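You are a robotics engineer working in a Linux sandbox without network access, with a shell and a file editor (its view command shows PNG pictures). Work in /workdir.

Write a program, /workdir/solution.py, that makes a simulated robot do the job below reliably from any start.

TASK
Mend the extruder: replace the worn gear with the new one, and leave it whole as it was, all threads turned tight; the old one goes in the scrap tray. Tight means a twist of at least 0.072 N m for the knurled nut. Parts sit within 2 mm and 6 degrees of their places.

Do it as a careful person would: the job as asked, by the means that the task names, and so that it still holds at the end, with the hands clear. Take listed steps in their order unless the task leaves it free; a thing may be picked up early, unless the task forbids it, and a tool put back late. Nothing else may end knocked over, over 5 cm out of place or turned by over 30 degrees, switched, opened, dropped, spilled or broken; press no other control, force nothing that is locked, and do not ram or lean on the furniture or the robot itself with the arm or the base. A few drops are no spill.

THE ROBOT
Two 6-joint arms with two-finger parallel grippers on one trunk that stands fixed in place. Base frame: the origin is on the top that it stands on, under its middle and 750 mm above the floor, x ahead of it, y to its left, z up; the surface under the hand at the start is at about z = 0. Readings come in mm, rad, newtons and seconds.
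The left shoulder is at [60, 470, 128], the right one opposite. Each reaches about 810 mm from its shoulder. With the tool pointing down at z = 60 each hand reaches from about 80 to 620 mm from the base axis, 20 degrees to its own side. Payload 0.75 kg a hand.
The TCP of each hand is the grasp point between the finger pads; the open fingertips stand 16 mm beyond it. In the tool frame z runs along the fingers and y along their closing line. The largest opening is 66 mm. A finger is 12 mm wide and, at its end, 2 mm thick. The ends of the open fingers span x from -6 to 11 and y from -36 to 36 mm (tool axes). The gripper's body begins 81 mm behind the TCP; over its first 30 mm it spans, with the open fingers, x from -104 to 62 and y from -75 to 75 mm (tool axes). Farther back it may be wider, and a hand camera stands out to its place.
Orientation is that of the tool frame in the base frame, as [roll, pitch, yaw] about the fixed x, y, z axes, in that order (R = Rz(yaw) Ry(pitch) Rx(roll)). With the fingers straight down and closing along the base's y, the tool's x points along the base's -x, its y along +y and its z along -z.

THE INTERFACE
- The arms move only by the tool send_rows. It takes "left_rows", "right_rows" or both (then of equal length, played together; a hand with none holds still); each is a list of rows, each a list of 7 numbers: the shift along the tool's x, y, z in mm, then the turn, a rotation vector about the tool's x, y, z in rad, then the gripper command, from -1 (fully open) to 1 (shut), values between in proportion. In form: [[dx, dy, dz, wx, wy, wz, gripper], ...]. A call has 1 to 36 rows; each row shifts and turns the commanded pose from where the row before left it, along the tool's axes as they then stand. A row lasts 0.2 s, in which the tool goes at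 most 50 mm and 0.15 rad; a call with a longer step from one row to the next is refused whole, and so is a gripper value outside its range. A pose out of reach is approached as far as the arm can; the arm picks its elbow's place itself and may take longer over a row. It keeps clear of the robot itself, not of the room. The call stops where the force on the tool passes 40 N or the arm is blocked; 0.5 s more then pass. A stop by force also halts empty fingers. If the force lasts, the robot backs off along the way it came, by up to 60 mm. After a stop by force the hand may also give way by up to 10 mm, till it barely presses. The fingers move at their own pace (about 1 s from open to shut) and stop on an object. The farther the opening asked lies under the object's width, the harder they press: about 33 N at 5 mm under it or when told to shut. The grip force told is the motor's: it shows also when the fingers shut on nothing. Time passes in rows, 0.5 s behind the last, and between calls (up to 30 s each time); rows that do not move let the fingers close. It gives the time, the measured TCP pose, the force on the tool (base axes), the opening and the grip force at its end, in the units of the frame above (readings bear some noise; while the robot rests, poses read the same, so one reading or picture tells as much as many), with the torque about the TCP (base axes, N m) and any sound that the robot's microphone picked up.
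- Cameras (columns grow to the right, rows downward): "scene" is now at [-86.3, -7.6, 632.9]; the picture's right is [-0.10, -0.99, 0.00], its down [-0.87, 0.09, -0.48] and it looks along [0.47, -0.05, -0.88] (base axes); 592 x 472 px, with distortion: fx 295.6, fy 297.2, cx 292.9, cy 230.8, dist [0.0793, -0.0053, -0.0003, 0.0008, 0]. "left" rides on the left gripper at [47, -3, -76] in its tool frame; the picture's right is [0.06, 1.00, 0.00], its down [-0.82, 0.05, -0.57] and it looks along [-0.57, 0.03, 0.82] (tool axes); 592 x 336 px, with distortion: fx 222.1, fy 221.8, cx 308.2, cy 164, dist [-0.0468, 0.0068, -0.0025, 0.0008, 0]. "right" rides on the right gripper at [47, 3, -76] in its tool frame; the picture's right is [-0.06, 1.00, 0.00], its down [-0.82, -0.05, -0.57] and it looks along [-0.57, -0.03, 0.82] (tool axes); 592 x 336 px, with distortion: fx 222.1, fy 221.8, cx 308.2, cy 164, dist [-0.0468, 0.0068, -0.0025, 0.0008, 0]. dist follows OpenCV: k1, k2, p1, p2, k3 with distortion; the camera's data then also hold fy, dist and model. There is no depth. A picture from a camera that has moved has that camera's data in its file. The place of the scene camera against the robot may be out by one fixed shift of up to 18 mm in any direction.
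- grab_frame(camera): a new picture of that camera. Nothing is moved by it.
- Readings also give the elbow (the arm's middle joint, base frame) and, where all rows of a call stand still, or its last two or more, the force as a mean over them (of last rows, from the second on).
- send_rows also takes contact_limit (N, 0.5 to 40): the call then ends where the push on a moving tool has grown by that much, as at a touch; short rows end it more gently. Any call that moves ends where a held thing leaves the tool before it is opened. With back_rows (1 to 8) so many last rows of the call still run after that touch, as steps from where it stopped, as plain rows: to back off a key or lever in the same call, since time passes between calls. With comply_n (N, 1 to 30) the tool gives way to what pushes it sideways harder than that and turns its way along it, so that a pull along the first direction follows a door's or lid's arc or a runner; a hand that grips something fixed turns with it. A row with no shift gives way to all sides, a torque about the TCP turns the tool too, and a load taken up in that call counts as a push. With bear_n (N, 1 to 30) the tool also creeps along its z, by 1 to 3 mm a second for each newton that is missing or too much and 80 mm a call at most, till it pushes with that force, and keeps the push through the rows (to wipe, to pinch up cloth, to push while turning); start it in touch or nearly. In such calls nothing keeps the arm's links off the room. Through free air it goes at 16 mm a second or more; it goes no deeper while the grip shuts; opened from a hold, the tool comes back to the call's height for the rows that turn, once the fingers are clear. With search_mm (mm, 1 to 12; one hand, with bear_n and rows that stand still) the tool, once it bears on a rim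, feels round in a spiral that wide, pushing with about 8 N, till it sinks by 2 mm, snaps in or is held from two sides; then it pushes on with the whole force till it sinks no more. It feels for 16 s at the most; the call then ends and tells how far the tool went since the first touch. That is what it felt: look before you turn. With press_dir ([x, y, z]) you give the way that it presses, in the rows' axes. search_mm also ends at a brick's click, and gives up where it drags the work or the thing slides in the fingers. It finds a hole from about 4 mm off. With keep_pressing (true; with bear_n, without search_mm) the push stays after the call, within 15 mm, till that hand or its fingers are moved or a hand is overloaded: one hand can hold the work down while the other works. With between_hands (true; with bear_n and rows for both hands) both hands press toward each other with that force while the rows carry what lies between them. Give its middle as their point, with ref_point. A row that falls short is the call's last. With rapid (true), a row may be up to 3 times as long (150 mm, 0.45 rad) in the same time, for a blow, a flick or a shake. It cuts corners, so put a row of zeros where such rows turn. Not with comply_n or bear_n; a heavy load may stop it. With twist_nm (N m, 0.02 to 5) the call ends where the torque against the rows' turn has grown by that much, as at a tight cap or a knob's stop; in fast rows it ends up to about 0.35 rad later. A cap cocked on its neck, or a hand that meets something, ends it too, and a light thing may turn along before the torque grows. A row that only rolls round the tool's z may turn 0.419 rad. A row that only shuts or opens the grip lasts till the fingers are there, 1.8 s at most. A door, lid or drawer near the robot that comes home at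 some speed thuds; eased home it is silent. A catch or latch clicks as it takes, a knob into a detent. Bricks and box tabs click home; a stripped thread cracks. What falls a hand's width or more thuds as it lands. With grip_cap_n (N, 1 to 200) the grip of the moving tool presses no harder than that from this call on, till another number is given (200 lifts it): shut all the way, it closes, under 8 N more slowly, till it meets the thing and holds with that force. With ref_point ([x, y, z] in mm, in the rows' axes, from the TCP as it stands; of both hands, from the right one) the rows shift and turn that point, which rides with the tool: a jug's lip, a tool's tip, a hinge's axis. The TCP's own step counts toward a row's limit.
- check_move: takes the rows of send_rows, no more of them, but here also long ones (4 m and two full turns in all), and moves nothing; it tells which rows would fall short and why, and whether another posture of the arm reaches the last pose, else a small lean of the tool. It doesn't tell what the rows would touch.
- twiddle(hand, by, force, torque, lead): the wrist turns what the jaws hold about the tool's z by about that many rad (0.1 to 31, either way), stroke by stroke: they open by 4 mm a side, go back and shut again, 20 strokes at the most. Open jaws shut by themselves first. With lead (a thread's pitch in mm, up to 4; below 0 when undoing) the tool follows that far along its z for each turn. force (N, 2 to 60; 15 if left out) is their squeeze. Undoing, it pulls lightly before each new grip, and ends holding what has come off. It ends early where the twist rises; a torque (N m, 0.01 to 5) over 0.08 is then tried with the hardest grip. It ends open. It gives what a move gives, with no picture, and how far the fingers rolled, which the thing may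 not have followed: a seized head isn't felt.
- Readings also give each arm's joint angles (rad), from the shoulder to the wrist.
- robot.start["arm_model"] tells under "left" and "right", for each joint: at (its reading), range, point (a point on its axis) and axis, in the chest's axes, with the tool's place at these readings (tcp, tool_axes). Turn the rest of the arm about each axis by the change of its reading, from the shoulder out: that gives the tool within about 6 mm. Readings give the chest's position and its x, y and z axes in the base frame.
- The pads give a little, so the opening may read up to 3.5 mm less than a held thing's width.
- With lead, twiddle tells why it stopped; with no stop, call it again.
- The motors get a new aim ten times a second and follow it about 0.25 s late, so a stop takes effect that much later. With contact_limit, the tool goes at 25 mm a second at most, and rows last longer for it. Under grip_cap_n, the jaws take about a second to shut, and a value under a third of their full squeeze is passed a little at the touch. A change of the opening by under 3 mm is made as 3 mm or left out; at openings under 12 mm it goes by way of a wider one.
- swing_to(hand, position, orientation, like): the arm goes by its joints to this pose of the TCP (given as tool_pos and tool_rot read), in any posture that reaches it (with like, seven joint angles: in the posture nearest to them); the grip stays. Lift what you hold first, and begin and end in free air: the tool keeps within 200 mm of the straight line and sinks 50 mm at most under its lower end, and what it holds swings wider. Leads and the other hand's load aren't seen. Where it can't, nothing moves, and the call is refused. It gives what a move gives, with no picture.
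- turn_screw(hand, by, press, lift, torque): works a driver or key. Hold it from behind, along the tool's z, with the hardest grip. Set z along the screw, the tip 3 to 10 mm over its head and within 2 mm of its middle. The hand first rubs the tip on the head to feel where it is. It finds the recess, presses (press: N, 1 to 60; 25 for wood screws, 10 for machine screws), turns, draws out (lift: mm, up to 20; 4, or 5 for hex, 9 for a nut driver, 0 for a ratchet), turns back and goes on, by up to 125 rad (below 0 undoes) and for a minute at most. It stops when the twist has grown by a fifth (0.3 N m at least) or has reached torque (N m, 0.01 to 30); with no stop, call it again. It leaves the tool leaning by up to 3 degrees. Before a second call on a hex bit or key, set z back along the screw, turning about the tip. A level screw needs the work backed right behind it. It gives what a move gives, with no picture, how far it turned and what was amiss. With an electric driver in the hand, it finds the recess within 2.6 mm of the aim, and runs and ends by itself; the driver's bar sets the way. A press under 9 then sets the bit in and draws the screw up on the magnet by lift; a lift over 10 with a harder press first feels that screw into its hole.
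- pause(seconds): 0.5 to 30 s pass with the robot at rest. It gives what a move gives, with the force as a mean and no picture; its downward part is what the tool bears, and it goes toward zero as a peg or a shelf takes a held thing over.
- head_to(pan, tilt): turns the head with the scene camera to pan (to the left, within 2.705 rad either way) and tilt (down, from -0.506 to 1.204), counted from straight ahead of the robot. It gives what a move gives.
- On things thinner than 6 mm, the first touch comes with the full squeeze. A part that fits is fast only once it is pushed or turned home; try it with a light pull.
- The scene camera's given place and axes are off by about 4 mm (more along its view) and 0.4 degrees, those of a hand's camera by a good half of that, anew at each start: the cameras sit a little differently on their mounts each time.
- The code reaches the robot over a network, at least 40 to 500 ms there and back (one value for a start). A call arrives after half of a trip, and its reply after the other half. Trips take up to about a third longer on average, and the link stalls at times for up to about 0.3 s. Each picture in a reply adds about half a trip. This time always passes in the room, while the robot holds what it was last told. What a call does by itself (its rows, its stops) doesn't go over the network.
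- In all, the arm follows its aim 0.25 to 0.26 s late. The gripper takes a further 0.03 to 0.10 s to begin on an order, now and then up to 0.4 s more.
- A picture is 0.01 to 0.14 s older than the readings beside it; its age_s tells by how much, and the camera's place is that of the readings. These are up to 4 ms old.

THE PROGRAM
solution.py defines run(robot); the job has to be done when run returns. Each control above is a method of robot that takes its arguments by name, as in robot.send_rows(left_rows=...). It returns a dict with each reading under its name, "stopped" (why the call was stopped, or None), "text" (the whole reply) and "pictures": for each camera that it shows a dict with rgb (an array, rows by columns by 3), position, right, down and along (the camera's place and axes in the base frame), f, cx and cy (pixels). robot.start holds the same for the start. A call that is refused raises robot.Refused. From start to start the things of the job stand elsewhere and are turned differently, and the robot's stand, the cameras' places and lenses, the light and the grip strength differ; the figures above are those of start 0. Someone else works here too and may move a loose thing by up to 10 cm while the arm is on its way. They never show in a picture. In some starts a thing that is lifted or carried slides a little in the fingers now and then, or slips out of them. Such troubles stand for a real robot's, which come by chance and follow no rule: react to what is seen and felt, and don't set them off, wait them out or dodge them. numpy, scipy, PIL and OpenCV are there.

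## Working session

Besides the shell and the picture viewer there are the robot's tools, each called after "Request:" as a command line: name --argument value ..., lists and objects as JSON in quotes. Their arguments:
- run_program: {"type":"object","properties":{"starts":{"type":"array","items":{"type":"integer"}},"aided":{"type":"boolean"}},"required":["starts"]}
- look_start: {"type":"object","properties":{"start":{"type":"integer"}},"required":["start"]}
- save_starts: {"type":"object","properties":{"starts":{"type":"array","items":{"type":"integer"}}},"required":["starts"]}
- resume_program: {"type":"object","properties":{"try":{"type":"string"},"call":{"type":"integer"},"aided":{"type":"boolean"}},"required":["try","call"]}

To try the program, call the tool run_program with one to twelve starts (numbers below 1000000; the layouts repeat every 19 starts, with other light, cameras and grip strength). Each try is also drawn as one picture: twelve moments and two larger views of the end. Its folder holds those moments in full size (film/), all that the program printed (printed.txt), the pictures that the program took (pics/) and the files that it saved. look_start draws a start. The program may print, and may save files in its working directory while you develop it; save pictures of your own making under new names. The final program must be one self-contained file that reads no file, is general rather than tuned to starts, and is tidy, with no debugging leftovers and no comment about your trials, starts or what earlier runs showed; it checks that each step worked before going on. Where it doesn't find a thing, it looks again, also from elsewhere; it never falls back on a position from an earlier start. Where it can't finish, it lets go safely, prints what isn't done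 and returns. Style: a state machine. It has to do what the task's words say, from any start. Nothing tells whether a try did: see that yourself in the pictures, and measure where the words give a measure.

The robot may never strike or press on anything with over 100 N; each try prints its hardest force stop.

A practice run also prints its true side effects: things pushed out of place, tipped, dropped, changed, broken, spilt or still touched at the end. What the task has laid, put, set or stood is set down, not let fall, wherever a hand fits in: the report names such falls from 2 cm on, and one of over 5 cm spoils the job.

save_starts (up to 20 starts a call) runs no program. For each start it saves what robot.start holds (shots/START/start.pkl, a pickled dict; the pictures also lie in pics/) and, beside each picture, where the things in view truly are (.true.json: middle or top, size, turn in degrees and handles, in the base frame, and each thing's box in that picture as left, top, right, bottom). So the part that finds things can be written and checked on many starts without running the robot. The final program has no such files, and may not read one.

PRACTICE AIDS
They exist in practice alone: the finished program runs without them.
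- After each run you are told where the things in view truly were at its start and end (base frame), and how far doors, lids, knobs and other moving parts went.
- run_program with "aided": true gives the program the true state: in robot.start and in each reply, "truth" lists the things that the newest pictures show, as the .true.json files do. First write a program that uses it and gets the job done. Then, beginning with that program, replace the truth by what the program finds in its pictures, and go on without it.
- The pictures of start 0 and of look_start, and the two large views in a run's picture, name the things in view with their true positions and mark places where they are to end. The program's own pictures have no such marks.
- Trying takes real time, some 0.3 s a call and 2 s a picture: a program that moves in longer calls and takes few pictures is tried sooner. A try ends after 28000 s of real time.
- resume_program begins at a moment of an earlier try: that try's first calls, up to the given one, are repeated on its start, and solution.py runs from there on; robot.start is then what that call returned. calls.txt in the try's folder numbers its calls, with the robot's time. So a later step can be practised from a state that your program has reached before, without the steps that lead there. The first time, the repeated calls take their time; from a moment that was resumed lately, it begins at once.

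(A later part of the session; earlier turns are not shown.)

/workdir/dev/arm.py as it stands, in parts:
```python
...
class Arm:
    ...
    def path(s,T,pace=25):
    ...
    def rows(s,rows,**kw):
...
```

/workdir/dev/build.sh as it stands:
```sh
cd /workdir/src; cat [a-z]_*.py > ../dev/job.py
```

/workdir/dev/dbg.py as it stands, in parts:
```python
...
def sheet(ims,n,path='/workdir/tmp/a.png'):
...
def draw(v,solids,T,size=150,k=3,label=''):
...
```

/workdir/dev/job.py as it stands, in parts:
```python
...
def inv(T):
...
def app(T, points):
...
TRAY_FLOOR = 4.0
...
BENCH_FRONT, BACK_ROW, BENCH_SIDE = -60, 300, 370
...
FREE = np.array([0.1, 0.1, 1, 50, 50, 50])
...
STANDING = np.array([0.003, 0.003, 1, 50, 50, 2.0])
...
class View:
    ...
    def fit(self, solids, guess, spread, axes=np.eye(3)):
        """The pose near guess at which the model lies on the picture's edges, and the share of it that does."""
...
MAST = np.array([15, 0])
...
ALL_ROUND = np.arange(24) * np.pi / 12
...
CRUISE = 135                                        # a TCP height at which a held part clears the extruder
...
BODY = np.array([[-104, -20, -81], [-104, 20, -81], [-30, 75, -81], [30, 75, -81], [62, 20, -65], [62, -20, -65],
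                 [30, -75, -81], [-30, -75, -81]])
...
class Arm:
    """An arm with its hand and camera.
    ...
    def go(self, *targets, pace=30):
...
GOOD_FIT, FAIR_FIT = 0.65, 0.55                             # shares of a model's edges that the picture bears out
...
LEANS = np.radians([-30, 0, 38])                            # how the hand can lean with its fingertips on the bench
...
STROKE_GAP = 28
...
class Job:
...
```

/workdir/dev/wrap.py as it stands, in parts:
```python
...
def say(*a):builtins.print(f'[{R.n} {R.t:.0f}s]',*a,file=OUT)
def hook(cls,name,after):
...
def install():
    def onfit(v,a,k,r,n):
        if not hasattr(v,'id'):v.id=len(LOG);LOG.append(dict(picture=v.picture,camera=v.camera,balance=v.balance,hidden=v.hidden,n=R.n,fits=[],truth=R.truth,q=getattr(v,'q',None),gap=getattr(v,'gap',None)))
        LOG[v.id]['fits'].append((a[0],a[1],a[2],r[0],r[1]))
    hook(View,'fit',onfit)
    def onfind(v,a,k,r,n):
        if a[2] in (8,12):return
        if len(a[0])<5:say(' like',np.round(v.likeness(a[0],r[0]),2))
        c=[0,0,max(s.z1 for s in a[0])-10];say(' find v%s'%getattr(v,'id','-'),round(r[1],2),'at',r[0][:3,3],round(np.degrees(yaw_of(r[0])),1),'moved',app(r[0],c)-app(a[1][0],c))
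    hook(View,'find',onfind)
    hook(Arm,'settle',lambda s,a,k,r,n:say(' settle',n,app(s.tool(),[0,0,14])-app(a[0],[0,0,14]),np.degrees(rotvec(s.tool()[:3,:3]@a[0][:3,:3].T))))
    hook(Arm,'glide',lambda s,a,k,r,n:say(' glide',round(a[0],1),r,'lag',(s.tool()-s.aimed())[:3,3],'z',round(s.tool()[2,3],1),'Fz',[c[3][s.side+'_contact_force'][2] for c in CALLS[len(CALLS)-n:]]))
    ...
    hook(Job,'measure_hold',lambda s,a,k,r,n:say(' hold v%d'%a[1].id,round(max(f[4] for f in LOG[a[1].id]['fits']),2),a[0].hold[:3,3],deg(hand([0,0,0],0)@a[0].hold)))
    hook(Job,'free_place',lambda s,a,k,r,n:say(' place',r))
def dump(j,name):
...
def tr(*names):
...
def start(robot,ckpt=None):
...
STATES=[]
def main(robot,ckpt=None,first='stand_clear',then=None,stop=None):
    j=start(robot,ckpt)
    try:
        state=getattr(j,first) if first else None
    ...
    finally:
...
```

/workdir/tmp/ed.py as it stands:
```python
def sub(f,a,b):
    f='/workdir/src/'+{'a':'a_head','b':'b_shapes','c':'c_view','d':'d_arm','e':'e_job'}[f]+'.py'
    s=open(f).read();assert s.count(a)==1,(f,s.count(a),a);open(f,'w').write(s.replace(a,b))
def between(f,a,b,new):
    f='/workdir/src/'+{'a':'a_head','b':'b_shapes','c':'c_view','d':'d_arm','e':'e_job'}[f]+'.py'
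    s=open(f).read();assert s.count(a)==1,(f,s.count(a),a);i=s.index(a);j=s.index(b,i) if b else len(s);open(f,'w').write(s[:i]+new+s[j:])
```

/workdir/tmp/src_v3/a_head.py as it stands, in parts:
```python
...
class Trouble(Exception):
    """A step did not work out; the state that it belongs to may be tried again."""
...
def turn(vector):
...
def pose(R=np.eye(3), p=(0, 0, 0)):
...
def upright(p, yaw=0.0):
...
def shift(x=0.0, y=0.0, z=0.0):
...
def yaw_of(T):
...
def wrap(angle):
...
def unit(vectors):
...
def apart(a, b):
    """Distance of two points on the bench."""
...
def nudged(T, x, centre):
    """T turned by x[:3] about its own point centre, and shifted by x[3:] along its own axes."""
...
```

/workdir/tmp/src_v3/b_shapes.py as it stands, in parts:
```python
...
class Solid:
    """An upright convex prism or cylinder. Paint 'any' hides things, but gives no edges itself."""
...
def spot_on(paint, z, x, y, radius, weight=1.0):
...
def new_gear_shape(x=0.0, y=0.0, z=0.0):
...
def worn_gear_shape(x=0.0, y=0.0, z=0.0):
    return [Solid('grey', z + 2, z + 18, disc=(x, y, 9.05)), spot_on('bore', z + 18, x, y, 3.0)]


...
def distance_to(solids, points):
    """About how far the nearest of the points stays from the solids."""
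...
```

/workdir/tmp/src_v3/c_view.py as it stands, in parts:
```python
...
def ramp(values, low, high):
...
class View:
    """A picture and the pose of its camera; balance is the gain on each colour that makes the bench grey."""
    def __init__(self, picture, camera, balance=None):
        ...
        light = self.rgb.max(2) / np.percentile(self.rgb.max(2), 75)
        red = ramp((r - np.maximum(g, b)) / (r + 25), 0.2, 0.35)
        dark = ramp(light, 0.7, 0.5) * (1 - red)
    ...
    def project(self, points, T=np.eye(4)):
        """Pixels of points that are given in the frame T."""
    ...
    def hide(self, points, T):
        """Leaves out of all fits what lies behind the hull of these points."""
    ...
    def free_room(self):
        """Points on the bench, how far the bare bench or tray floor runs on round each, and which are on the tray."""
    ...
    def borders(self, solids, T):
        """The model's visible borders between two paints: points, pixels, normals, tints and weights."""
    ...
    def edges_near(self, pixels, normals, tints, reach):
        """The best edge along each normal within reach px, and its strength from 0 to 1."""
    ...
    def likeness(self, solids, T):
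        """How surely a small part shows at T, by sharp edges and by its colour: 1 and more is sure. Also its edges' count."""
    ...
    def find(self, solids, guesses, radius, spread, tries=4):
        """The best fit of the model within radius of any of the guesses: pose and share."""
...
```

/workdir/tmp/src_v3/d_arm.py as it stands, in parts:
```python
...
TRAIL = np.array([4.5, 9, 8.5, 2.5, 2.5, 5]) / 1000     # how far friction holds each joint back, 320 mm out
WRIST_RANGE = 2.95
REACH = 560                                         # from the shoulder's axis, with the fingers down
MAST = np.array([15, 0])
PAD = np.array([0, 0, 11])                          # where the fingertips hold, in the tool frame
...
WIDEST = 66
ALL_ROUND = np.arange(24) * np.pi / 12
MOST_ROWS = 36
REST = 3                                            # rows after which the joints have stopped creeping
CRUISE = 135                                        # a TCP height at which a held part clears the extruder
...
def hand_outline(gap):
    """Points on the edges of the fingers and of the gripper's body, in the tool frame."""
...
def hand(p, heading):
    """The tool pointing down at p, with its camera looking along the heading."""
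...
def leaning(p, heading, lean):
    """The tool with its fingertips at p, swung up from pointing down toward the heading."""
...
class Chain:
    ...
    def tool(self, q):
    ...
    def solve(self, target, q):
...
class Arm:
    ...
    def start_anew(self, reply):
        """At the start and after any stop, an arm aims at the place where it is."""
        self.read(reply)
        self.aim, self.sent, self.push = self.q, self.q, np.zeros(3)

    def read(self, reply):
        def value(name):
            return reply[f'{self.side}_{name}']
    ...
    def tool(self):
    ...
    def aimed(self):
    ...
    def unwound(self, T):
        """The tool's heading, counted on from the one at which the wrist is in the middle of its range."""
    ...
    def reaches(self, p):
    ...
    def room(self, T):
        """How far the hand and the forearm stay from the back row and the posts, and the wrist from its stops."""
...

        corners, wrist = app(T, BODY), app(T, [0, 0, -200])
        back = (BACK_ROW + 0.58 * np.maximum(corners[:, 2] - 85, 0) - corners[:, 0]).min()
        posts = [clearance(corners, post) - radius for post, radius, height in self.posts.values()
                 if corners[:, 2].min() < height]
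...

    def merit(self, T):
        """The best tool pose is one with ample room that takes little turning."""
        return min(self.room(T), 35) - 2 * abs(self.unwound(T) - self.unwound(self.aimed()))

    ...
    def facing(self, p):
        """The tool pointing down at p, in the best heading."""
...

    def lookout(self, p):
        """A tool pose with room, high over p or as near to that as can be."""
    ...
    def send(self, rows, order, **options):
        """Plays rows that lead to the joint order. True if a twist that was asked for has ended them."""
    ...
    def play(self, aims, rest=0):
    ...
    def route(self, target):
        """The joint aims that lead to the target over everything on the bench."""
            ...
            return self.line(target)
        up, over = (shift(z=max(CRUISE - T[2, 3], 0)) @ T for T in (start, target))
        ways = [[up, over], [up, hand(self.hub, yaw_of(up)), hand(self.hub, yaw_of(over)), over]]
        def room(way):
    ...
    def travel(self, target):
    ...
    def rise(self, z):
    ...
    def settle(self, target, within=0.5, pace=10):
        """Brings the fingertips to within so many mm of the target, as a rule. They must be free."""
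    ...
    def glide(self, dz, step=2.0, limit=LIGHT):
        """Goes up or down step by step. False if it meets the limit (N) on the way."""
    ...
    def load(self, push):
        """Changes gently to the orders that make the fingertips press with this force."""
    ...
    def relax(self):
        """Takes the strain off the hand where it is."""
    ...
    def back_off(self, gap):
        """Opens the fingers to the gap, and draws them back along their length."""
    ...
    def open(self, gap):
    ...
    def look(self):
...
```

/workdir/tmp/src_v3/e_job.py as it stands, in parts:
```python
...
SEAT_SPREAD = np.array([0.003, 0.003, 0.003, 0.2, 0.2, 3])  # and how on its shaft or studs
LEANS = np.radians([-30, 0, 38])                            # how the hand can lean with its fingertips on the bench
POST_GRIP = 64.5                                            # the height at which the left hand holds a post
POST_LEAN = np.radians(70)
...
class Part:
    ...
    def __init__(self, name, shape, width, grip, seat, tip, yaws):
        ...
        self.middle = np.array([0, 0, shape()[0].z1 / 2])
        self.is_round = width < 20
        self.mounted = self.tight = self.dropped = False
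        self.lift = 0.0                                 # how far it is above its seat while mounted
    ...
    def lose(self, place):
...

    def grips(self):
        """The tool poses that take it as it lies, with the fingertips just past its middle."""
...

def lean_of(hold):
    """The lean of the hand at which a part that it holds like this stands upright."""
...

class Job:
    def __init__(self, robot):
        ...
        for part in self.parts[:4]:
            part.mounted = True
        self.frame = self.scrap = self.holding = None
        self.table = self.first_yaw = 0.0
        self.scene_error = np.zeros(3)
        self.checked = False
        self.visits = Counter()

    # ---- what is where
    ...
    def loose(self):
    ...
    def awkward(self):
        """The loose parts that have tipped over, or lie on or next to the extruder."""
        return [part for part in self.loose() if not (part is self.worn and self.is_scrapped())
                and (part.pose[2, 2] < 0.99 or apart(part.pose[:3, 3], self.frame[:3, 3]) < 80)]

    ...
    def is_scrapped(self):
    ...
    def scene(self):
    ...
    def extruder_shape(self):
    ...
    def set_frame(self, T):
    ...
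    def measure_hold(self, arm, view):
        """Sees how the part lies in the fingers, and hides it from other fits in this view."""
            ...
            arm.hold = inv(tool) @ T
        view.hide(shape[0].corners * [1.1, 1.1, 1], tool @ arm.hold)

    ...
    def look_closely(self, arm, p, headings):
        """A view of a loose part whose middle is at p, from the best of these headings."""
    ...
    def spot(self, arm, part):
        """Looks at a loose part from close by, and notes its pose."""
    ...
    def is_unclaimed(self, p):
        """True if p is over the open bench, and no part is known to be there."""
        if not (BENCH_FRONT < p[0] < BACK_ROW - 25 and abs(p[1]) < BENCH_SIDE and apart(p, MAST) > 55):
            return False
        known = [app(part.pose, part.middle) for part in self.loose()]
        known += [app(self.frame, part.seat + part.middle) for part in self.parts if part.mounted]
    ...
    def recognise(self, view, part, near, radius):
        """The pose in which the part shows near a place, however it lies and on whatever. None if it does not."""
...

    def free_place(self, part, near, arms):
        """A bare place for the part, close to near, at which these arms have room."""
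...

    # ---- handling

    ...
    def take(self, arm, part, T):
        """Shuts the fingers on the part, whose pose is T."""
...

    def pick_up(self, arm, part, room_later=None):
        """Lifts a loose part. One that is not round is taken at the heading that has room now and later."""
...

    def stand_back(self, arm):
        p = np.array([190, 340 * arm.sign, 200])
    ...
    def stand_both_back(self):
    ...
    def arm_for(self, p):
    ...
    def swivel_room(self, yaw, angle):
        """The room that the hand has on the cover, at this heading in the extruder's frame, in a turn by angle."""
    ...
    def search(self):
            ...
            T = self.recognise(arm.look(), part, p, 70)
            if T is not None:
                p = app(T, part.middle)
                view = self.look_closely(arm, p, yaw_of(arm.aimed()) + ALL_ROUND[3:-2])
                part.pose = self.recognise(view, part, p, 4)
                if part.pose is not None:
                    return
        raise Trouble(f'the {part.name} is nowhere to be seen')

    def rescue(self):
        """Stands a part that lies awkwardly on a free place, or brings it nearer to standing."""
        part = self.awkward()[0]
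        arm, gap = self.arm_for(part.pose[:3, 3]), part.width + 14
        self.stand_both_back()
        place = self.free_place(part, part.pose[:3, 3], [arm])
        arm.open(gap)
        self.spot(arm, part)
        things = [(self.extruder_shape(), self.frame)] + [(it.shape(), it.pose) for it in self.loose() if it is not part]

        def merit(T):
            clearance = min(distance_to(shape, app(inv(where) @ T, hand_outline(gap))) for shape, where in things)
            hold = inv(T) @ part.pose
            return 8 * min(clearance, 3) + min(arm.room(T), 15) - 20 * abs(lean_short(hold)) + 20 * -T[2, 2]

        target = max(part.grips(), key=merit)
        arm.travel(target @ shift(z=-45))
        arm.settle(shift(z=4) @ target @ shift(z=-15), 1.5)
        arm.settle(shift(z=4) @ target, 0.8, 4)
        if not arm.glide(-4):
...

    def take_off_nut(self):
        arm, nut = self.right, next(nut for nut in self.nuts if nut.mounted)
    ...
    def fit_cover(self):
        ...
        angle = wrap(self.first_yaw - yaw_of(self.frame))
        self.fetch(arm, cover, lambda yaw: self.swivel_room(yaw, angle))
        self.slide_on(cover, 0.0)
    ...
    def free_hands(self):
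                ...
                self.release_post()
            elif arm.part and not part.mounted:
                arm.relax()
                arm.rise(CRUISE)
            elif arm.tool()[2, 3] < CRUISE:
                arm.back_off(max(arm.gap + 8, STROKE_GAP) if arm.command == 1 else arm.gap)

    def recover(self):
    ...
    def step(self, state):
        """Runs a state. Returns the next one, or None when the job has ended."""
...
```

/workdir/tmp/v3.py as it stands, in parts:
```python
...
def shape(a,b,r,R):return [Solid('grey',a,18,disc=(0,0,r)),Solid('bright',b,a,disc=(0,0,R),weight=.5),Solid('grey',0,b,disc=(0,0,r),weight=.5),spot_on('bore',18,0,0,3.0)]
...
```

```bash
cd /workdir/tmp; python - <<'E'
from ed import *
sub('b',"""    return [Solid('grey', z + 2, z + 18, disc=(x, y, 9.05)), spot_on('bore', z + 18, x, y, 3.0)]""",
"""    return [Solid('grey', z + 6, z + 18, disc=(x, y, 8.9)), Solid('bright', z + 2.5, z + 6, disc=(x, y, 9.3), weight=0.5),
            Solid('grey', z, z + 2.5, disc=(x, y, 8.9), weight=0.5), spot_on('bore', z + 18, x, y, 3.0)]""")
sub('c',"red = ramp((r - np.maximum(g, b)) / (r + 25), 0.2, 0.35)","red = ramp((r - g - np.abs(g - b)) / (r + 25), 0.2, 0.35)")
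sub('d',"""        self.read(reply)
        self.sent, self.command, stop = order, rows[-1][6], reply['stopped']
        if stop:""","""        self.read(reply)
        self.sent, self.command, stop = order, rows[-1][6], reply['stopped']
        if 'out of reach' in reply['text'] and np.abs(self.q - order).max() > 0.08:
            stop = 'it fell short'
        if stop:""")
sub('d',"""        corners, wrist = app(T, BODY), app(T, [0, 0, -200])
        back = (BACK_ROW + 0.58 * np.maximum(corners[:, 2] - 85, 0) - corners[:, 0]).min()
""","""        corners, wrist = app(T, BODY), app(T, [0, 0, -200])
        back = min(BACK_ROW + 0.58 * max(z - 85, 0) - x for x, _, z in (*corners, wrist + [45, 0, 0]))
""")
sub('d',"""    def merit(self, T):
        \"\"\"The best tool pose is one with ample room that takes little turning.\"\"\"
        return min(self.room(T), 35) - 2""","""    def slack(self, T):
        \"\"\"How far the joints stay from their ends and from stretching out in a leaning pose, as mm at the hand.\"\"\"
        if T[2, 2] < -0.98:
            return np.inf
        bearing = self.bearing(T[:3, 3])
        try:
            q = self.chain.solve(T, np.array([bearing, 0.3, 1.5, 0, 1.3, bearing - self.unwound(T)]))
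        except Trouble:
            return -np.inf
        return 200 * np.minimum(q - EASY_JOINTS[0], EASY_JOINTS[1] - q).min()

    def merit(self, T):
        \"\"\"The best tool pose is one with ample room that takes little turning.\"\"\"
        return min(self.room(T), self.slack(T), 35) - 2""")
sub('d',"""WRIST_RANGE = 2.95
""","""WRIST_RANGE = 2.95
EASY_JOINTS = np.array([[-2.9, -1.6, 0.4, -1.3, 0.5, -2.8], [2.9, 1.05, 2.8, 1.3, 2.0, 2.8]])
""")
sub('d',"up, over = (shift(z=max(CRUISE - T[2, 3], 0)) @ T for T in (start, target))","up, over = (hand([*T[:2, 3], max(T[2, 3], CRUISE)], yaw_of(T)) for T in (start, target))")
between('e',"    def grips(self):","def lean_of(hold):",'''    def is_tipped(self):
        return self.pose[2, 2] < 0.99

    def grips(self):
        """The tool poses that take it as it lies."""
        R, middle = self.pose[:3, :3], app(self.pose, self.middle)
        if abs(R[2, 2]) > 0.7:
            lines = [R @ [np.cos(a), np.sin(a), 0] for a in (ALL_ROUND if self.is_round else self.yaws)]
        else:
            lines = [sign * unit(np.cross(R[:, 2], [0, 0, 1])) for sign in (1, -1)]
        inside = [3.6, 0, 13] if self.is_tipped() else [2, 0, self.grip - self.middle[2]]
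        for y in lines:
            x = unit(np.cross([0, 0, 1], y))
            for lean in LEANS if self.is_tipped() and self.must_stand else [0]:
                axes = np.c_[x, y, np.cross(x, y)] @ turn([0, -lean, 0])
                yield pose(axes, middle - axes @ inside)

    def lean_short(self, hold):
        """By how much the hand, leaning as far as it may on the bench, fails to bring the held part upright."""
        lean = np.arctan2(-hold[0, 2], -hold[2, 2])
        return lean - np.clip(lean, LEANS[0], LEANS[-1]) * (self.must_stand or abs(lean) < 0.3)


''')
between('e',"def lean_of(hold):","class Job:","")
sub('e',"        self.is_round = width < 20\n","        self.is_round, self.must_stand = width < 20, True\n")
sub('e',"""            part.mounted = True
        self.frame = self.scrap""","""            part.mounted = True
        self.worn.must_stand = False
        self.frame = self.scrap""")
sub('e',"""        return [part for part in self.loose() if not (part is self.worn and self.is_scrapped())
                and (part.pose[2, 2] < 0.99 or apart(part.pose[:3, 3], self.frame[:3, 3]) < 80)]""",
"""        return [part for part in self.loose()
                if part.must_stand and part.is_tipped() or apart(part.pose[:3, 3], self.frame[:3, 3]) < 80]""")
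sub('e',"view.hide(shape[0].corners * [1.1, 1.1, 1], tool @ arm.hold)","view.hide(np.vstack([solid.corners for solid in shape]) * [1.1, 1.1, 1], tool @ arm.hold)")
between('e',"    def pick_up(self","    def stand_back(self",'''    def choose_grip(self, arm, part, room_later):
        """The grip that keeps clear of other things, has room now and later, and helps to bring the part upright."""
        things = [(self.extruder_shape(), self.frame)] + [(it.shape(), it.pose) for it in self.loose() if it is not part]
        outline = hand_outline(part.width + 18)

        def merit(T):
            clearance = min(distance_to(shape, app(inv(where) @ T, outline)) for shape, where in things)
            later = room_later(yaw_of(T) - yaw_of(part.pose))
            ease = min(arm.merit(T), arm.slack(T @ shift(z=-35)), later)
            return 15 * min(clearance, 3) + ease + 4 * min(ease, 0) - 40 * abs(part.lean_short(inv(T) @ part.pose))

        return max(part.grips(), key=merit)

    def pick_up(self, arm, part, room_later=lambda yaw: np.inf):
        arm.open(part.width + 18)
        self.spot(arm, part)
        target = self.choose_grip(arm, part, room_later)
        arm.travel(target @ shift(z=-35))
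        if part.is_tipped():
            T, share = arm.look().fit(part.shape(), part.pose, STANDING)
            if share > GOOD_FIT:
                target, part.pose = T @ inv(part.pose) @ target, T
        arm.settle(shift(z=4) @ target @ shift(z=-8), 1.5)
        arm.settle(target, 0.8, 4)
        self.take(arm, part, part.pose)
        arm.rise(target[2, 3] + 25)

    def fetch(self, arm, part, **options):
        """Gets a loose part into this hand; from beyond its reach the other hand brings it over."""
        if not arm.reaches(part.pose[:3, 3]):
            self.stand_back(arm)
            place = self.free_place(part, np.array([190, 0]), self.arms)
            self.pick_up(arm.other, part)
            self.put_down(arm.other, place)
            if part.pose is None:
                raise Trouble(f'the {part.name} may have rolled')
        self.stand_back(arm.other)
        self.pick_up(arm, part, **options)
        if part.must_stand and part.lean_short(arm.hold):
            raise Trouble(f'the {part.name} is the wrong way up')

    def put_down(self, arm, p):
        """Stands the held part at p. If it is held too far aslant for that, it is left to tip onto a face."""
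        part = arm.part

        def over(z, yaw):
            short = part.lean_short(arm.hold)
            hold = nudged(np.eye(4), np.array([0, -short, 0, 0, 0, 0]), app(arm.hold, part.middle)) @ arm.hold
            return upright(p + [0, 0, z + 4 * bool(short)], yaw) @ inv(hold)

        yaw = max(ALL_ROUND, key=lambda yaw: min(arm.merit(over(0, yaw)), arm.slack(over(30, yaw))))
        arm.travel(over(30, yaw))
        self.measure_hold(arm, arm.look())
        arm.settle(over(6, yaw), 1.5)
        if arm.glide(-24):
            raise Trouble(f'the {part.name} finds no ground')
        arm.relax()
        T = arm.tool() @ arm.hold
        if T[2, 2] < 0.98:
            part.lose(p)
        else:
            part.pose = upright([*T[:2, 3], p[2]], yaw_of(T))
        arm.back_off(part.width + 16)

''')
between('e',"    def rescue(self):","    def take_off_nut(self):",'''    def rescue(self):
        """Stands a part that lies awkwardly on a free place, or brings it nearer to standing."""
        part = self.awkward()[0]
        arm = self.arm_for(part.pose[:3, 3])
        self.stand_both_back()
        place = self.free_place(part, part.pose[:3, 3], [arm])
        self.pick_up(arm, part)
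        self.put_down(arm, place)

    def put_away(self):
        for arm in self.arms:
            part = arm.part
            if part:
                self.stand_both_back()
                place = self.free_place(part, np.array([150, 150 * arm.sign]), [arm])
                self.put_down(arm, place)
                part.lose(place)

''')
sub('e',"self.fetch(arm, cover, lambda yaw: self.swivel_room(yaw, angle))","self.fetch(arm, cover, room_later=lambda yaw: self.swivel_room(yaw, angle))")
sub('e',"""            elif arm.part and not part.mounted:
                arm.relax()
                arm.rise(CRUISE)
            elif arm.tool()[2, 3] < CRUISE:
                arm.back_off(max(arm.gap + 8, STROKE_GAP) if arm.command == 1 else arm.gap)
""","""            elif arm.tool()[2, 3] < CRUISE and (not arm.part or part.mounted):
                arm.back_off(max(arm.gap + 8, STROKE_GAP) if arm.command == 1 else arm.gap)
            else:
                arm.relax()
                arm.travel(hand([*arm.aimed()[:2, 3], max(arm.aimed()[2, 3], CRUISE)], yaw_of(arm.aimed())))
""")
E
cd ..; sh dev/build.sh; cat > tmp/v4.py <<'E'
import os;os.environ['OMP_NUM_THREADS']='1'
import sys;sys.path.insert(0,'/workdir/dev')
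from dbg import *
def job(run,ck):return pickle.load(open(glob.glob(f'/workdir/runs/{run}/ck_{ck}_*')[0],'rb'))
def view(run,i):
    e=pickle.load(open(f'/workdir/runs/{run}/log.pkl','rb'))[i];v=View(e['picture'],e['camera'],e['balance']);v.hidden=e['hidden'];return v
if __name__=='__main__':
  j=job('039_start17',395)
  for i in (45,46,47,49,50,51,53,59):
    v=view('039_start17',i);T=j.recognise(v,j.worn,np.array([198,37,9.]),70 if i in(45,49) else 4)
    print(i,None if T is None else (app(T,[0,0,9]),T[:3,2],np.round(v.likeness(worn_gear_shape(),T),2)))
  for r in ('039_start16','039_start9','039_start17'):
    j=job(r,55);v=view(r,19);T=j.recognise(v,j.new,app(job(r,64).new.pose,[0,0,9]),4)
    print(r,None if T is None else (app(T,[0,0,9]),T[:3,2],np.round(v.likeness(new_gear_shape(),T),2)))
E
python tmp/v4.py; python tmp/sc2.py 20 | tr '\n' ';'
```

```text
45 (array([199.77,  35.69,   8.84]), array([-1.  ,  0.08,  0.  ]), array([ 1.02, 71.5 ]))
46 (array([201.62,  36.55,   8.22]), array([-1.  ,  0.08,  0.  ]), array([ 1.05, 63.5 ]))
47 (array([201.58,  36.63,   8.8 ]), array([-1.  ,  0.08,  0.  ]), array([ 0.91, 98.  ]))
49 (array([200.11,  35.65,   8.34]), array([-1.  ,  0.08,  0.  ]), array([ 1.05, 74.5 ]))
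50 (array([201.48,  36.74,   9.56]), array([-1.  ,  0.06,  0.  ]), array([ 1.11, 67.  ]))
51 (array([201.42,  36.75,   9.09]), array([-1.  ,  0.08,  0.  ]), array([ 0.92, 98.  ]))
53 (array([201.84,  36.68,   8.88]), array([-1.  ,  0.07,  0.  ]), array([ 0.91, 97.5 ]))
59 (array([201.84,  36.52,   7.91]), array([-1.  ,  0.07,  0.  ]), array([ 0.86, 96.  ]))
039_start16 (array([218.  ,  46.68,  11.71]), array([-0.,  0.,  1.]), array([ 0.93, 87.  ]))
039_start9 (array([202.69,  45.4 ,  11.87]), array([-0.,  0.,  1.]), array([ 0.98, 89.  ]))
039_start17 (array([210.35,  -6.61,  12.77]), array([-0., -0.,  1.]), array([ 0.95, 88.  ]))
0 [13.06 -1.6 ] 0 [12, 7, 264];1 [-1.02 -7.43] 0 [7, 7, 286];2 [ -1.88 -11.83] 0 [6, 10, 297];3 [-7.1  -2.48] -1 [12, 12, 381];4 [ 4.18 11.31] 1 [3, 311, 359];5 [ -0.82 -12.43] 0 [9, 8, 275];6 [-9.6   4.01] 0 [11, 251, 303];7 [19.09  3.76] 0 [6, 192, 292];8 [ 10.3  -10.22] 0 [13, 285, 227];9 [12.48  2.88] 1 [7, 8, 227];10 [19.75 -6.39] 0 [10, 8, 314];11 [ 2.29 -4.34] -1 [8, 9, 199];12 [20.61  5.74] 0 [10, 8, 286];13 [17.21 -3.19] 0 [9, 301, 212];14 [14.06 -3.37] -1 [11, 210, 310];15 [-3.83  4.28] -1 [7, 194, 202];16 [12.69 -8.4 ] -1 [13, 7, 298];17 [  9.68 -14.07] 0 [7, 267, 240];18 [ 6.31 -9.61] 0 [3, 14, 234];
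```

```bash
cd /workdir; cat > tmp/v5.py <<'E'
from v4 import *
ims=[]
for r,i in (('039_start16',19),('039_start9',19),('039_start17',19),('039_start16',45),('039_start16',18)):
    j=job(r,64);v=view(r,i);T,s=v.find(new_gear_shape(),[j.new.pose],8,STANDING)
    _,px,n,t,w=v.borders(new_gear_shape(),T);seen,st=v.edges_near(px,n,t,2);ok=np.linalg.norm(seen-px,axis=1)<.8
    c=v.project([5,0,18],T).astype(int)
    print(r,i,round(s,2),np.round(v.likeness(new_gear_shape(),T),2),round(np.average(ok*st**2,weights=w),2),v.rgb[c[1],c[0]],np.percentile(v.rgb.max(2),75),v.like['brass'][c[1],c[0]],T[:3,3],v.camera[:3,3])
    ims.append(draw(v,new_gear_shape(),T,50,5,i))
sheet(ims,5)
E
cd tmp; python v5.py
```

```text
039_start16 19 0.61 [ 0.94 88.  ] 0.62 [85.28 57.    9.61] 154.0 1.0 [217.97  46.37   1.93] [218.56  96.18 135.53]
039_start9 19 0.88 [ 1.01 87.  ] 0.72 [95.22 64.   14.35] 173.35155 1.0 [202.71  45.13   2.27] [200.15  91.62 137.44]
039_start17 19 0.72 [ 0.95 88.  ] 0.63 [145.56 107.    34.78] 183.0 1.0 [210.36  -6.49   3.56] [206.24 -55.46 135.34]
039_start16 45 0.61 [ 1.23 88.  ] 0.9 [193.75 164.    67.9 ] 147.0 1.0 [220.72  49.95   2.69] [194.9    9.46 137.08]
039_start16 18 0.93 [ 1.24 86.  ] 0.89 [141.81 103.    33.62] 159.0 1.0 [217.89  47.23   2.8 ] [194.57  90.78 210.26]
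```

View /workdir/tmp/a.png

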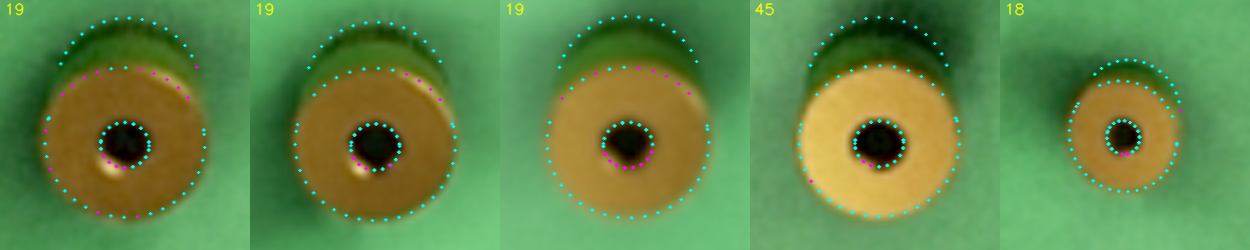

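```bash
cd /workdir/tmp; python - <<'E'
from ed import *
sub('e',"""            if T is not None:
                p = app(T, part.middle)
                view = self.look_closely(arm, p, yaw_of(arm.aimed()) + ALL_ROUND[3:-2])
                part.pose = self.recognise(view, part, p, 4)
                if part.pose is not None:
                    return
""","""            if T is None:
                continue
            p = app(T, part.middle)
            for _ in range(2):
                view = self.look_closely(arm, p, yaw_of(arm.aimed()) + ALL_ROUND[3:-2])
                part.pose = self.recognise(view, part, p, 4)
                if part.pose is not None:
                    return
""")
sub('e',"""        \"\"\"True if p is over the open bench, and no part is known to be there.\"\"\"
        if not (BENCH_FRONT < p[0] < BACK_ROW - 25 and abs(p[1]) < BENCH_SIDE and apart(p, MAST) > 55):
            return False
""","""        \"\"\"True if p is over the open bench, no part is known to be there, and grips there have not kept failing.\"\"\"
        if not (BENCH_FRONT < p[0] < BACK_ROW - 25 and abs(p[1]) < BENCH_SIDE and apart(p, MAST) > 55):
            return False
        if sum(apart(p, there) < 10 for there in self.failed_grips) > 1:
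            return False
""")
sub('e',"""        arm.settle(shift(z=4) @ target @ shift(z=-8), 1.5)
        arm.settle(target, 0.8, 4)
        self.take(arm, part, part.pose)
        arm.rise""","""        try:
            arm.settle(shift(z=4) @ target @ shift(z=-8), 1.5)
            arm.settle(target, 0.8, 4)
            self.take(arm, part, part.pose)
        except Trouble:
            part.lose(app(part.pose, part.middle))
            self.failed_grips.append(part.place)
            raise
        arm.rise""")
sub('e',"""        self.checked = False
        self.visits""","""        self.checked = False
        self.failed_grips = []
        self.visits""")
E
cd ..; sh dev/build.sh
cat >> dev/wrap.py <<'E'

# ---- fault injection: ('drop', part index, k-th travel with it, fraction, lean deg) / ('fool', state, visit, what, dx, dy, dyaw)
def inject(j,faults):
    count=Counter();travel=Arm.travel;step=Job.step
    def t(s,target):
        if s.part is None:return travel(s,target)
        k=j.parts.index(s.part);count[k]+=1
        for f in faults:
            if f[:3]==('drop',k,count[k]):
                aims=s.route(target);n=int(round(f[3]*len(aims)))
                if n:s.play(aims[:n])
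                T=s.aimed()
                if f[4]:
                    s.go(hand(T[:3,3],s.bearing(T[:3,3])+1.5));T=s.aimed();s.go(T@pose(turn([0,-np.radians(f[4]),0])))
                p=s.part;s.open(p.width+14);say('INJECTED drop',p.name,s.tool()[:3,3]);s.go(T);s.read(R.pause(seconds=1));say('  lies',tr(*[n for n in('knurled nut','extruder cover','worn gear','new gear') if p.name in n]));s.part=p
                s.send([[0,0,0,0,0,0,1]],s.sent)
        return travel(s,target)
    def st(s,state):
        for f in faults:
            if f[:3]==('fool',state.__name__,s.visits[state.__name__]+1):
                say('INJECTED',f);D=lambda T:shift(f[4],f[5])@T@upright([0,0,0],np.radians(f[6]))
                if f[3]=='frame':s.set_frame(D(s.frame))
                elif f[3]=='scrap':s.scrap=D(s.scrap)
                else:s.parts[f[3]].pose=D(s.parts[f[3]].pose)
        return step(s,state)
    Arm.travel=t;Job.step=st
def number():return int(os.getcwd().split('start')[-1].split('_')[0])
E
python - <<'E'
s=open('/workdir/dev/wrap.py').read()
s=s.replace("def main(robot,ckpt=None,first='stand_clear',then=None,stop=None):\n    j=start(robot,ckpt)\n","def main(robot,ckpt=None,first='stand_clear',then=None,stop=None,faults=()):\n    j=start(robot,ckpt);inject(j,faults)\n")
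s=s.replace("if len(a[0])<5:say(' like'","if len(a[0])<5 and a[3] is not FREE:say(' like'")
s=s.replace("    hook(Job,'free_place'","    hook(Job,'choose_grip',lambda s,a,k,r,n:say(' grip',r[:3,3],'z',r[:3,2],'room',round(a[0].room(r)),'slack',np.round(a[0].slack(r)),'short',round(a[1].lean_short(inv(r)@a[1].pose),2),tr(*[n for n in('knurled nut','extruder cover','worn gear','new gear') if a[1].name in n])))\n    hook(Job,'free_place'")
open('/workdir/dev/wrap.py','w').write(s)
E
cat > solution.py <<'E'
import sys,os;sys.path.insert(0,'/workdir/dev')
import wrap as W
D,F='drop','fool'
FAULTS={40:[(D,0,1,0,0),(D,4,1,.4,0)],
41:[(D,2,1,0,0),(D,1,2,.5,0)],
42:[(D,3,1,0,0),(D,2,2,1,0)],
43:[(D,4,1,1,0),(D,0,2,1,0)],
44:[(D,0,1,.6,60),(D,3,2,.6,0)],
45:[(D,4,1,.3,60),(D,3,3,1,0)],
46:[(F,'fit_gear',1,4,-60,-50,0),(F,'fit_cover',1,2,20,80,40),(F,'fit_nut',1,0,-30,50,0)],
47:[(F,'take_off_cover',1,'frame',-20,70,30),(F,'scrap_gear',1,'scrap',-70,40,20)],
48:[(D,2,1,.6,50),(D,1,1,.3,0)],
49:[(D,1,1,.7,0),(D,4,1,.7,0)]}
def run(robot): W.main(robot,faults=FAULTS.get(W.number(),()))
E
cd tmp; python - <<'E'
from v4 import *
import time
j=job('039_start17',403);j.failed_grips=[]
for p in j.parts:p.must_stand=p is not j.worn
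for pos in ([200,36],[100,-100],[250,-300],[150,200]):
  for a in (0,45,90,180,270):
    R=turn([0,0,np.radians(a)])@turn([0,np.pi/2,0]);j.new.pose=pose(R,np.array([*pos,9])-R@[0,0,9]);j.worn.pose=None;j.cover.pose=None
    arm=j.arm_for(pos);t=time.time();T=j.choose_grip(arm,j.new,lambda y:np.inf);print(pos,a,arm.side,T[:3,2],round(arm.room(T)),np.round(arm.slack(T)),round(j.new.lean_short(inv(T)@j.new.pose),2),round(time.time()-t,2))
E
```

```text
[200, 36] 0 left [ 0.  0. -1.] 43 inf -1.05 0.02
[200, 36] 45 left [ 0.  0. -1.] 39 inf -1.05 0.02
[200, 36] 90 left [ 0.  0. -1.] 35 inf -1.05 0.03
[200, 36] 180 left [ 0.  0. -1.] 43 inf 0.91 0.02
[200, 36] 270 left [ 0.  0. -1.] 35 inf 0.91 0.03
[100, -100] 0 right [-0.62  0.   -0.79] 25 94.0 -0.38 0.01
[100, -100] 45 right [-0.35 -0.35 -0.87] 25 99.0 0.38 0.01
[100, -100] 90 right [ 0.  0. -1.] 16 inf 0.91 0.01
[100, -100] 180 right [ 0.  0. -1.] 25 inf -1.05 0.01
[100, -100] 270 right [ 0.  0. -1.] 16 inf -1.05 0.01
[250, -300] 0 right [ 0.  0. -1.] -7 inf -1.05 0.01
[250, -300] 45 right [ 0.  0. -1.] -30 inf 0.91 0.01
[250, -300] 90 right [ 0.  0. -1.] -15 inf 0.91 0.01
[250, -300] 180 right [ 0.  0. -1.] -7 inf 0.91 0.01
[250, -300] 270 right [ 0.  0. -1.] -15 inf -1.05 0.01
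[150, 200] 0 left [ 0.  0. -1.] 53 inf 0.91 0.02
[150, 200] 45 left [-0.35 -0.35 -0.87] 37 59.0 0.38 0.02
[150, 200] 90 left [ 0.  0. -1.] 85 inf -1.05 0.02
[150, 200] 180 left [ 0.  0. -1.] 93 inf 0.91 0.02
[150, 200] 270 left [ 0.  0. -1.] 85 inf 0.91 0.02
```

```bash
cd /workdir/tmp; python - <<'E'
from v4 import *
j=job('039_start17',403);j.failed_grips=[]
for p in j.parts:p.must_stand=p is not j.worn
for pos,a in (([150,200],0),([150,200],180),([200,36],180)):
    R=turn([0,0,np.radians(a)])@turn([0,np.pi/2,0]);j.new.pose=pose(R,np.array([*pos,9])-R@[0,0,9]);arm=j.arm_for(pos)
    for T in j.new.grips():
        b=arm.bearing(T[:3,3])
        try:q=arm.chain.solve(T,np.array([b,.3,1.5,0,1.3,b-arm.unwound(T)]))
        except Trouble:q=None
        print(pos,a,T[:3,2],round(arm.room(T)),np.round(arm.slack(T)),np.round(arm.slack(T@shift(z=-35))),round(j.new.lean_short(inv(T)@j.new.pose),2),q,round(distance_to(j.extruder_shape(),app(inv(j.frame)@T,hand_outline(36)))),[round(distance_to(it.shape(),app(inv(it.pose)@T,hand_outline(36)))) for it in j.loose()])
E
```

```text
[150, 200] 0 [ 0.5   0.   -0.87] 106 -501.0 -179.0 -1.57 [ 1.64  0.07  2.38 -0.71  0.87  5.3 ] 252 [272, 229, 194, 101, 11]
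[150, 200] 0 [ 0.  0. -1.] 93 inf inf -1.05 [ 1.26  0.02  2.31 -0.    0.82  4.4 ] 221 [283, 232, 194, 113, 11]
[150, 200] 0 [-0.62  0.   -0.79] 31 -187.0 -191.0 -0.38 [0.89 0.29 2.1  0.53 1.25 3.73] 224 [304, 244, 194, 97, 11]
[150, 200] 0 [-0.5   0.   -0.87] 10 129.0 146.0 0.38 [0.93 0.23 2.14 0.46 1.15 0.66] 222 [301, 241, 194, 100, 11]
[150, 200] 0 [ 0.  0. -1.] 53 inf inf 0.91 [1.24 0.02 2.3  0.   0.82 1.23] 222 [286, 233, 194, 112, 11]
[150, 200] 0 [ 0.62  0.   -0.79] 105 -212.0 -190.0 1.57 [-1.43 -2.66  2.39  1.78  2.47  0.44] 257 [272, 229, 194, 101, 11]
[150, 200] 180 [-0.5   0.   -0.87] 10 129.0 146.0 -1.57 [0.93 0.23 2.14 0.46 1.15 0.66] 222 [301, 241, 194, 100, 11]
[150, 200] 180 [ 0.  0. -1.] 53 inf inf -1.05 [1.24 0.02 2.3  0.   0.82 1.23] 222 [286, 233, 194, 112, 11]
[150, 200] 180 [ 0.62 -0.   -0.79] 105 -212.0 -190.0 -0.38 [-1.43 -2.66  2.39  1.78  2.47  0.44] 257 [272, 229, 194, 101, 11]
[150, 200] 180 [ 0.5  -0.   -0.87] 106 -501.0 -179.0 0.38 [ 1.64  0.07  2.38 -0.71  0.87  5.3 ] 252 [272, 229, 194, 101, 11]
[150, 200] 180 [ 0.  0. -1.] 93 inf inf 0.91 [ 1.26  0.02  2.31 -0.    0.82  4.4 ] 221 [283, 232, 194, 113, 11]
[150, 200] 180 [-0.62  0.   -0.79] 31 -187.0 -191.0 1.57 [0.89 0.29 2.1  0.53 1.25 3.73] 224 [304, 244, 194, 97, 11]
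[200, 36] 180 [-0.5   0.   -0.87] -40 76.0 79.0 -1.57 [1.05 0.67 1.37 0.46 1.4  0.9 ] 155 [212, 135, 60, 9, 11]
[200, 36] 180 [ 0.  0. -1.] 3 inf inf -1.05 [1.25 0.49 1.58 0.   1.07 1.25] 116 [171, 96, 60, 10, 11]
[200, 36] 180 [ 0.62 -0.   -0.79] 2 103.0 111.0 -0.38 [ 1.54  0.5   1.73 -0.79  1.05  2.  ] 105 [136, 70, 64, 10, 11]
[200, 36] 180 [ 0.5  -0.   -0.87] 16 -441.0 -436.0 0.38 [ 1.5   0.48  1.71 -0.63  1.01  5.  ] 105 [137, 70, 60, 10, 11]
[200, 36] 180 [ 0.  0. -1.] 43 inf inf 0.91 [ 1.27  0.48  1.59 -0.    1.07  4.41] 108 [163, 91, 60, 9, 11]
[200, 36] 180 [-0.62  0.   -0.79] -19 -241.0 -246.0 1.57 [1.02 0.72 1.32 0.55 1.5  4.01] 150 [208, 136, 55, 9, 11]
```

```bash
cd /workdir/tmp; python - <<'E'
from ed import *
sub('d',"np.array([bearing, 0.3, 1.5, 0, 1.3, bearing - self.unwound(T)])","np.array([-bearing, 0.3, 1.5, 0, 1.3, bearing - self.unwound(T)])")
E
cd ..; sh dev/build.sh; cd tmp; python - <<'E'
from v4 import *
j=job('039_start17',403);j.failed_grips=[]
print(j.left.chain.axes[0],j.right.chain.axes[0])
for p in j.parts:p.must_stand=p is not j.worn
for pos in ([200,36],[100,-100],[220,-330],[150,200],[150,0]):
  for a in (0,45,90,135,180,225,270,315):
    R=turn([0,0,np.radians(a)])@turn([0,np.pi/2,0]);j.new.pose=pose(R,np.array([*pos,9])-R@[0,0,9]);j.worn.pose=None;j.cover.pose=None
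    arm=j.arm_for(pos);T=j.choose_grip(arm,j.new,lambda y:np.inf);h=inv(T)@j.new.pose;s=j.new.lean_short(h)
    hold=nudged(np.eye(4),np.array([0,-s,0,0,0,0]),app(h,j.new.middle))@h;over=lambda z,y:upright([*pos,z],y)@inv(hold)
    y=max(ALL_ROUND,key=lambda y:min(arm.merit(over(0,y)),arm.slack(over(30,y))));P=over(0,y)
    print(pos,a,arm.side,round(arm.room(T)),np.round(arm.slack(T)),round(s,2),'| put',round(arm.room(P)),np.round(arm.slack(P)),(P@h)[:3,2])
E
```

```text
[ 0.  0. -1.] [0. 0. 1.]
[200, 36] 0 left 43 inf -1.05 | put 45 40.0 [0.22 0.84 0.5 ]
[200, 36] 45 left 39 inf -1.05 | put 45 40.0 [0.22 0.84 0.5 ]
[200, 36] 90 left 35 inf -1.05 | put 45 40.0 [0.22 0.84 0.5 ]
[200, 36] 135 left 39 inf 0.91 | put 48 28.0 [ 0.68 -0.39  0.62]
[200, 36] 180 left 43 inf 0.91 | put 48 28.0 [ 0.68 -0.39  0.62]
[200, 36] 225 left 37 67.0 0.38 | put 48 28.0 [ 0.32 -0.19  0.93]
[200, 36] 270 left 35 inf 0.91 | put 48 28.0 [ 0.68 -0.39  0.62]
[200, 36] 315 left 39 inf -1.05 | put 45 40.0 [0.22 0.84 0.5 ]
[100, -100] 0 right 25 94.0 -0.38 | put 40 108.0 [-0.32 -0.19  0.93]
[100, -100] 45 right 25 99.0 0.38 | put 39 71.0 [-0.36 -0.1   0.93]
[100, -100] 90 right 16 inf 0.91 | put 39 71.0 [-0.76 -0.2   0.62]
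[100, -100] 135 right 15 inf -1.05 | put 40 108.0 [-0.75 -0.43  0.5 ]
[100, -100] 180 right 25 inf -1.05 | put 40 108.0 [-0.75 -0.43  0.5 ]
[100, -100] 225 right 24 inf -1.05 | put 40 108.0 [-0.75 -0.43  0.5 ]
[100, -100] 270 right 16 inf -1.05 | put 40 108.0 [-0.75 -0.43  0.5 ]
[100, -100] 315 right 15 inf 0.91 | put 39 71.0 [-0.76 -0.2   0.62]
[220, -330] 0 right 6 inf -1.05 | put 5 10.0 [0.   0.87 0.5 ]
[220, -330] 45 right 0 inf 0.91 | put 5 5.0 [0.   0.79 0.62]
[220, -330] 90 right 15 inf -1.05 | put 5 10.0 [0.   0.87 0.5 ]
[220, -330] 135 right 0 inf -1.05 | put 5 10.0 [0.   0.87 0.5 ]
[220, -330] 180 right 6 inf 0.91 | put 5 5.0 [0.   0.79 0.62]
[220, -330] 225 right 0 inf -1.05 | put 5 10.0 [0.   0.87 0.5 ]
[220, -330] 270 right 5 5.0 -0.38 | put 5 10.0 [0.   0.37 0.93]
[220, -330] 315 right 0 inf 0.91 | put 5 5.0 [0.   0.79 0.62]
[150, 200] 0 left 53 inf 0.91 | put 46 39.0 [-0.39 -0.68  0.62]
[150, 200] 45 left 41 70.0 -0.38 | put 75 125.0 [0.   0.37 0.93]
[150, 200] 90 left 85 inf -1.05 | put 75 125.0 [0.   0.87 0.5 ]
[150, 200] 135 left 83 inf 0.91 | put 46 39.0 [-0.39 -0.68  0.62]
[150, 200] 180 left 105 83.0 -0.38 | put 75 125.0 [0.   0.37 0.93]
[150, 200] 225 left 68 139.0 0.38 | put 46 39.0 [-0.19 -0.32  0.93]
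[150, 200] 270 left 75 125.0 0.38 | put 46 39.0 [-0.19 -0.32  0.93]
[150, 200] 315 left 37 129.0 0.38 | put 46 39.0 [-0.19 -0.32  0.93]
[150, 0] 0 right 31 61.0 -0.38 | put 37 68.0 [-0.26  0.26  0.93]
[150, 0] 45 right 38 inf 0.91 | put 41 70.0 [-0.56  0.56  0.62]
[150, 0] 90 right 28 inf 0.91 | put 41 70.0 [-0.56  0.56  0.62]
[150, 0] 135 right 38 inf -1.05 | put 37 68.0 [-0.61  0.61  0.5 ]
[150, 0] 180 right 45 inf -1.05 | put 37 68.0 [-0.61  0.61  0.5 ]
[150, 0] 225 right 38 inf -1.05 | put 37 68.0 [-0.61  0.61  0.5 ]
[150, 0] 270 right 28 inf -1.05 | put 37 68.0 [-0.61  0.61  0.5 ]
[150, 0] 315 right 37 68.0 0.38 | put 41 70.0 [-0.26  0.26  0.93]
```

```bash
cd /workdir/tmp; python - <<'E'
from ed import *
sub('d',"""        bearing = self.bearing(T[:3, 3])
        try:
            q = self.chain.solve(T, np.array([-bearing, 0.3, 1.5, 0, 1.3, bearing - self.unwound(T)]))
""","""        bearing = self.bearing(T[:3, 3])
        try:
            q = self.chain.solve(T, np.array([-self.sign * bearing, 0.3, 1.5, 0, 1.3, bearing - self.unwound(T)]))
""")
sub('d',"""    def lookout(self, p):""","""    def leaning_room(self, p):
        \"\"\"The room for leaning both ways with the fingertips at p, in the best heading.\"\"\"
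        headings = self.bearing(p) + np.radians([-120, -90, -60, 60, 90, 120])
        swings = [[leaning(p, heading, lean) for lean in LEANS] for heading in headings]
        swing = max(swings, key=lambda swing: min(self.room(T) for T in swing))
        return min(min(self.room(T), self.slack(T)) for T in swing)

    def lookout(self, p):""")
sub('e',"""LEANS = np.radians([-30, 0, 38])                            # how the hand can lean with its fingertips on the bench
""","")
sub('d',"""ALL_ROUND = np.arange(24) * np.pi / 12
""","""ALL_ROUND = np.arange(24) * np.pi / 12
LEANS = np.radians([-30, 0, 38])                    # how the hand can lean with its fingertips on the bench
""")
between('e',"    def free_place(self","    # ---- handling",'''    def free_place(self, part, near, arms, to_lean=False):
        """A bare place for the part, close to near, at which these arms have room."""
        grid, room, on_tray = (a[::4, ::4] for a in self.scene().free_room())
        grid[..., 2] = self.table + TRAY_FLOOR * on_tray
        usable = (room > part.width / 2 + 18) & (grid[..., 0] > 10)
        cost = np.linalg.norm(grid[..., :2] - near[:2], axis=2) - np.minimum(room, 50) + 100 * on_tray * (len(arms) == 1)
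        others = [other.pose[:3, 3] for other in self.loose() if other is not part]
        places = [p for p in grid[usable][np.argsort(cost[usable])]
                  if all(apart(p, other) > 60 for other in others) and all(arm.reaches(p) for arm in arms)]
        for p in places[:400:2] if to_lean else []:
            if all(arm.leaning_room(p + part.middle) > 20 for arm in arms):
                return p
        for need in (25, 10):
            for p in places:
                if all(arm.room(arm.facing(p + [0, 0, part.grip])) > need for arm in arms):
                    return p
        raise Trouble(f'there is no free place for the {part.name}')

''')
sub('e',"""        yaw = max(ALL_ROUND, key=lambda yaw: min(arm.merit(over(0, yaw)), arm.slack(over(30, yaw))))
""","""        def merit(yaw):
            T, short = over(0, yaw), part.lean_short(arm.hold)
            next_grip = T @ pose(turn([0, np.sign(short) * np.ptp(LEANS), 0])) if part.must_stand and abs(short) > 0.6 else T
            return min(arm.merit(T), arm.merit(next_grip), arm.slack(over(30, yaw)))

        yaw = max(ALL_ROUND, key=merit)
""")
sub('e',"place = self.free_place(part, part.pose[:3, 3], [arm])","place = self.free_place(part, part.pose[:3, 3], [arm], part.is_tipped())")
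E
cd ..; sh dev/build.sh; cd tmp; python - <<'E'
from v4 import *
import time
j=job('039_start17',403);j.failed_grips=[]
for p in j.parts:p.must_stand=p is not j.worn
for arm in j.arms:
  print(arm.side)
  t=time.time()
  for x in range(240,0,-30):print(x,' '.join('%4d'%max(-99,arm.leaning_room(np.array([x,y,9.]))) if arm.reaches([x,y]) else '   .' for y in range(350,-351,-35)))
  print(time.time()-t)
E
```

```text
right
240    .    .    .    .    .    .    .    .    .  -99  -45  -45  -44  -44  -43  -41  -39  -37  -33  -27  -19
210    .    .    .    .    .    .    .    .    .  -17  -17  -16  -15  -15  -14  -13  -29  -43  -44  -23   -1
180    .    .    .    .    .    .    .    .  -99    9   12   12   12   12   -3  -34  -55  -65  -68  -44    .
150    .    .    .    .    .    .    .    .  -99  -14  -13    6   13   16  -12  -46  -73  -78  -64  -40    .
120    .    .    .    .    .    .    .    .  -99  -42  -24  -26   -3   14  -17  -50  -73  -89  -66    .    .
90    .    .    .    .    .    .    .    .  -32  -46  -53  -42  -11   19   -7  -39  -58  -73  -60    .    .
60    .    .    .    .    .    .    .    .  -99  -47  -73  -47  -23    6    6  -24  -54  -64  -46    .    .
30    .    .    .    .    .    .    .    .  -43  -60  -75  -63  -36   -1   16   -4  -30  -34  -28    .    .
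0.2884817123413086
left
240  -99  -99  -99  -99  -99  -99  -99  -99  -99  -99  -99  -99    .    .    .    .    .    .    .    .    .
210  -99  -99  -99  -99  -99  -99  -99  -99  -99  -99  -17  -17    .    .    .    .    .    .    .    .    .
180    .  -99  -99  -99  -99  -99  -99   12   12   12   12    9  -99    .    .    .    .    .    .    .    .
150    .  -99  -99  -99  -99   42  -99  -99  -99    6  -13  -14  -99    .    .    .    .    .    .    .    .
120    .    .  -99  -99   52  -99  -99  -99   -3  -26  -24  -42  -99    .    .    .    .    .    .    .    .
90    .    .  -99  -99  -99  -99   51  -99  -99  -99  -53  -99  -32    .    .    .    .    .    .    .    .
60    .    .  -99  -99  -99  -99  -99    6  -23  -47  -73  -99  -99    .    .    .    .    .    .    .    .
30    .    .  -99  -99  -99  -99  -99  -99  -99  -99  -99  -99  -43    .    .    .    .    .    .    .    .
0.3634963035583496
```

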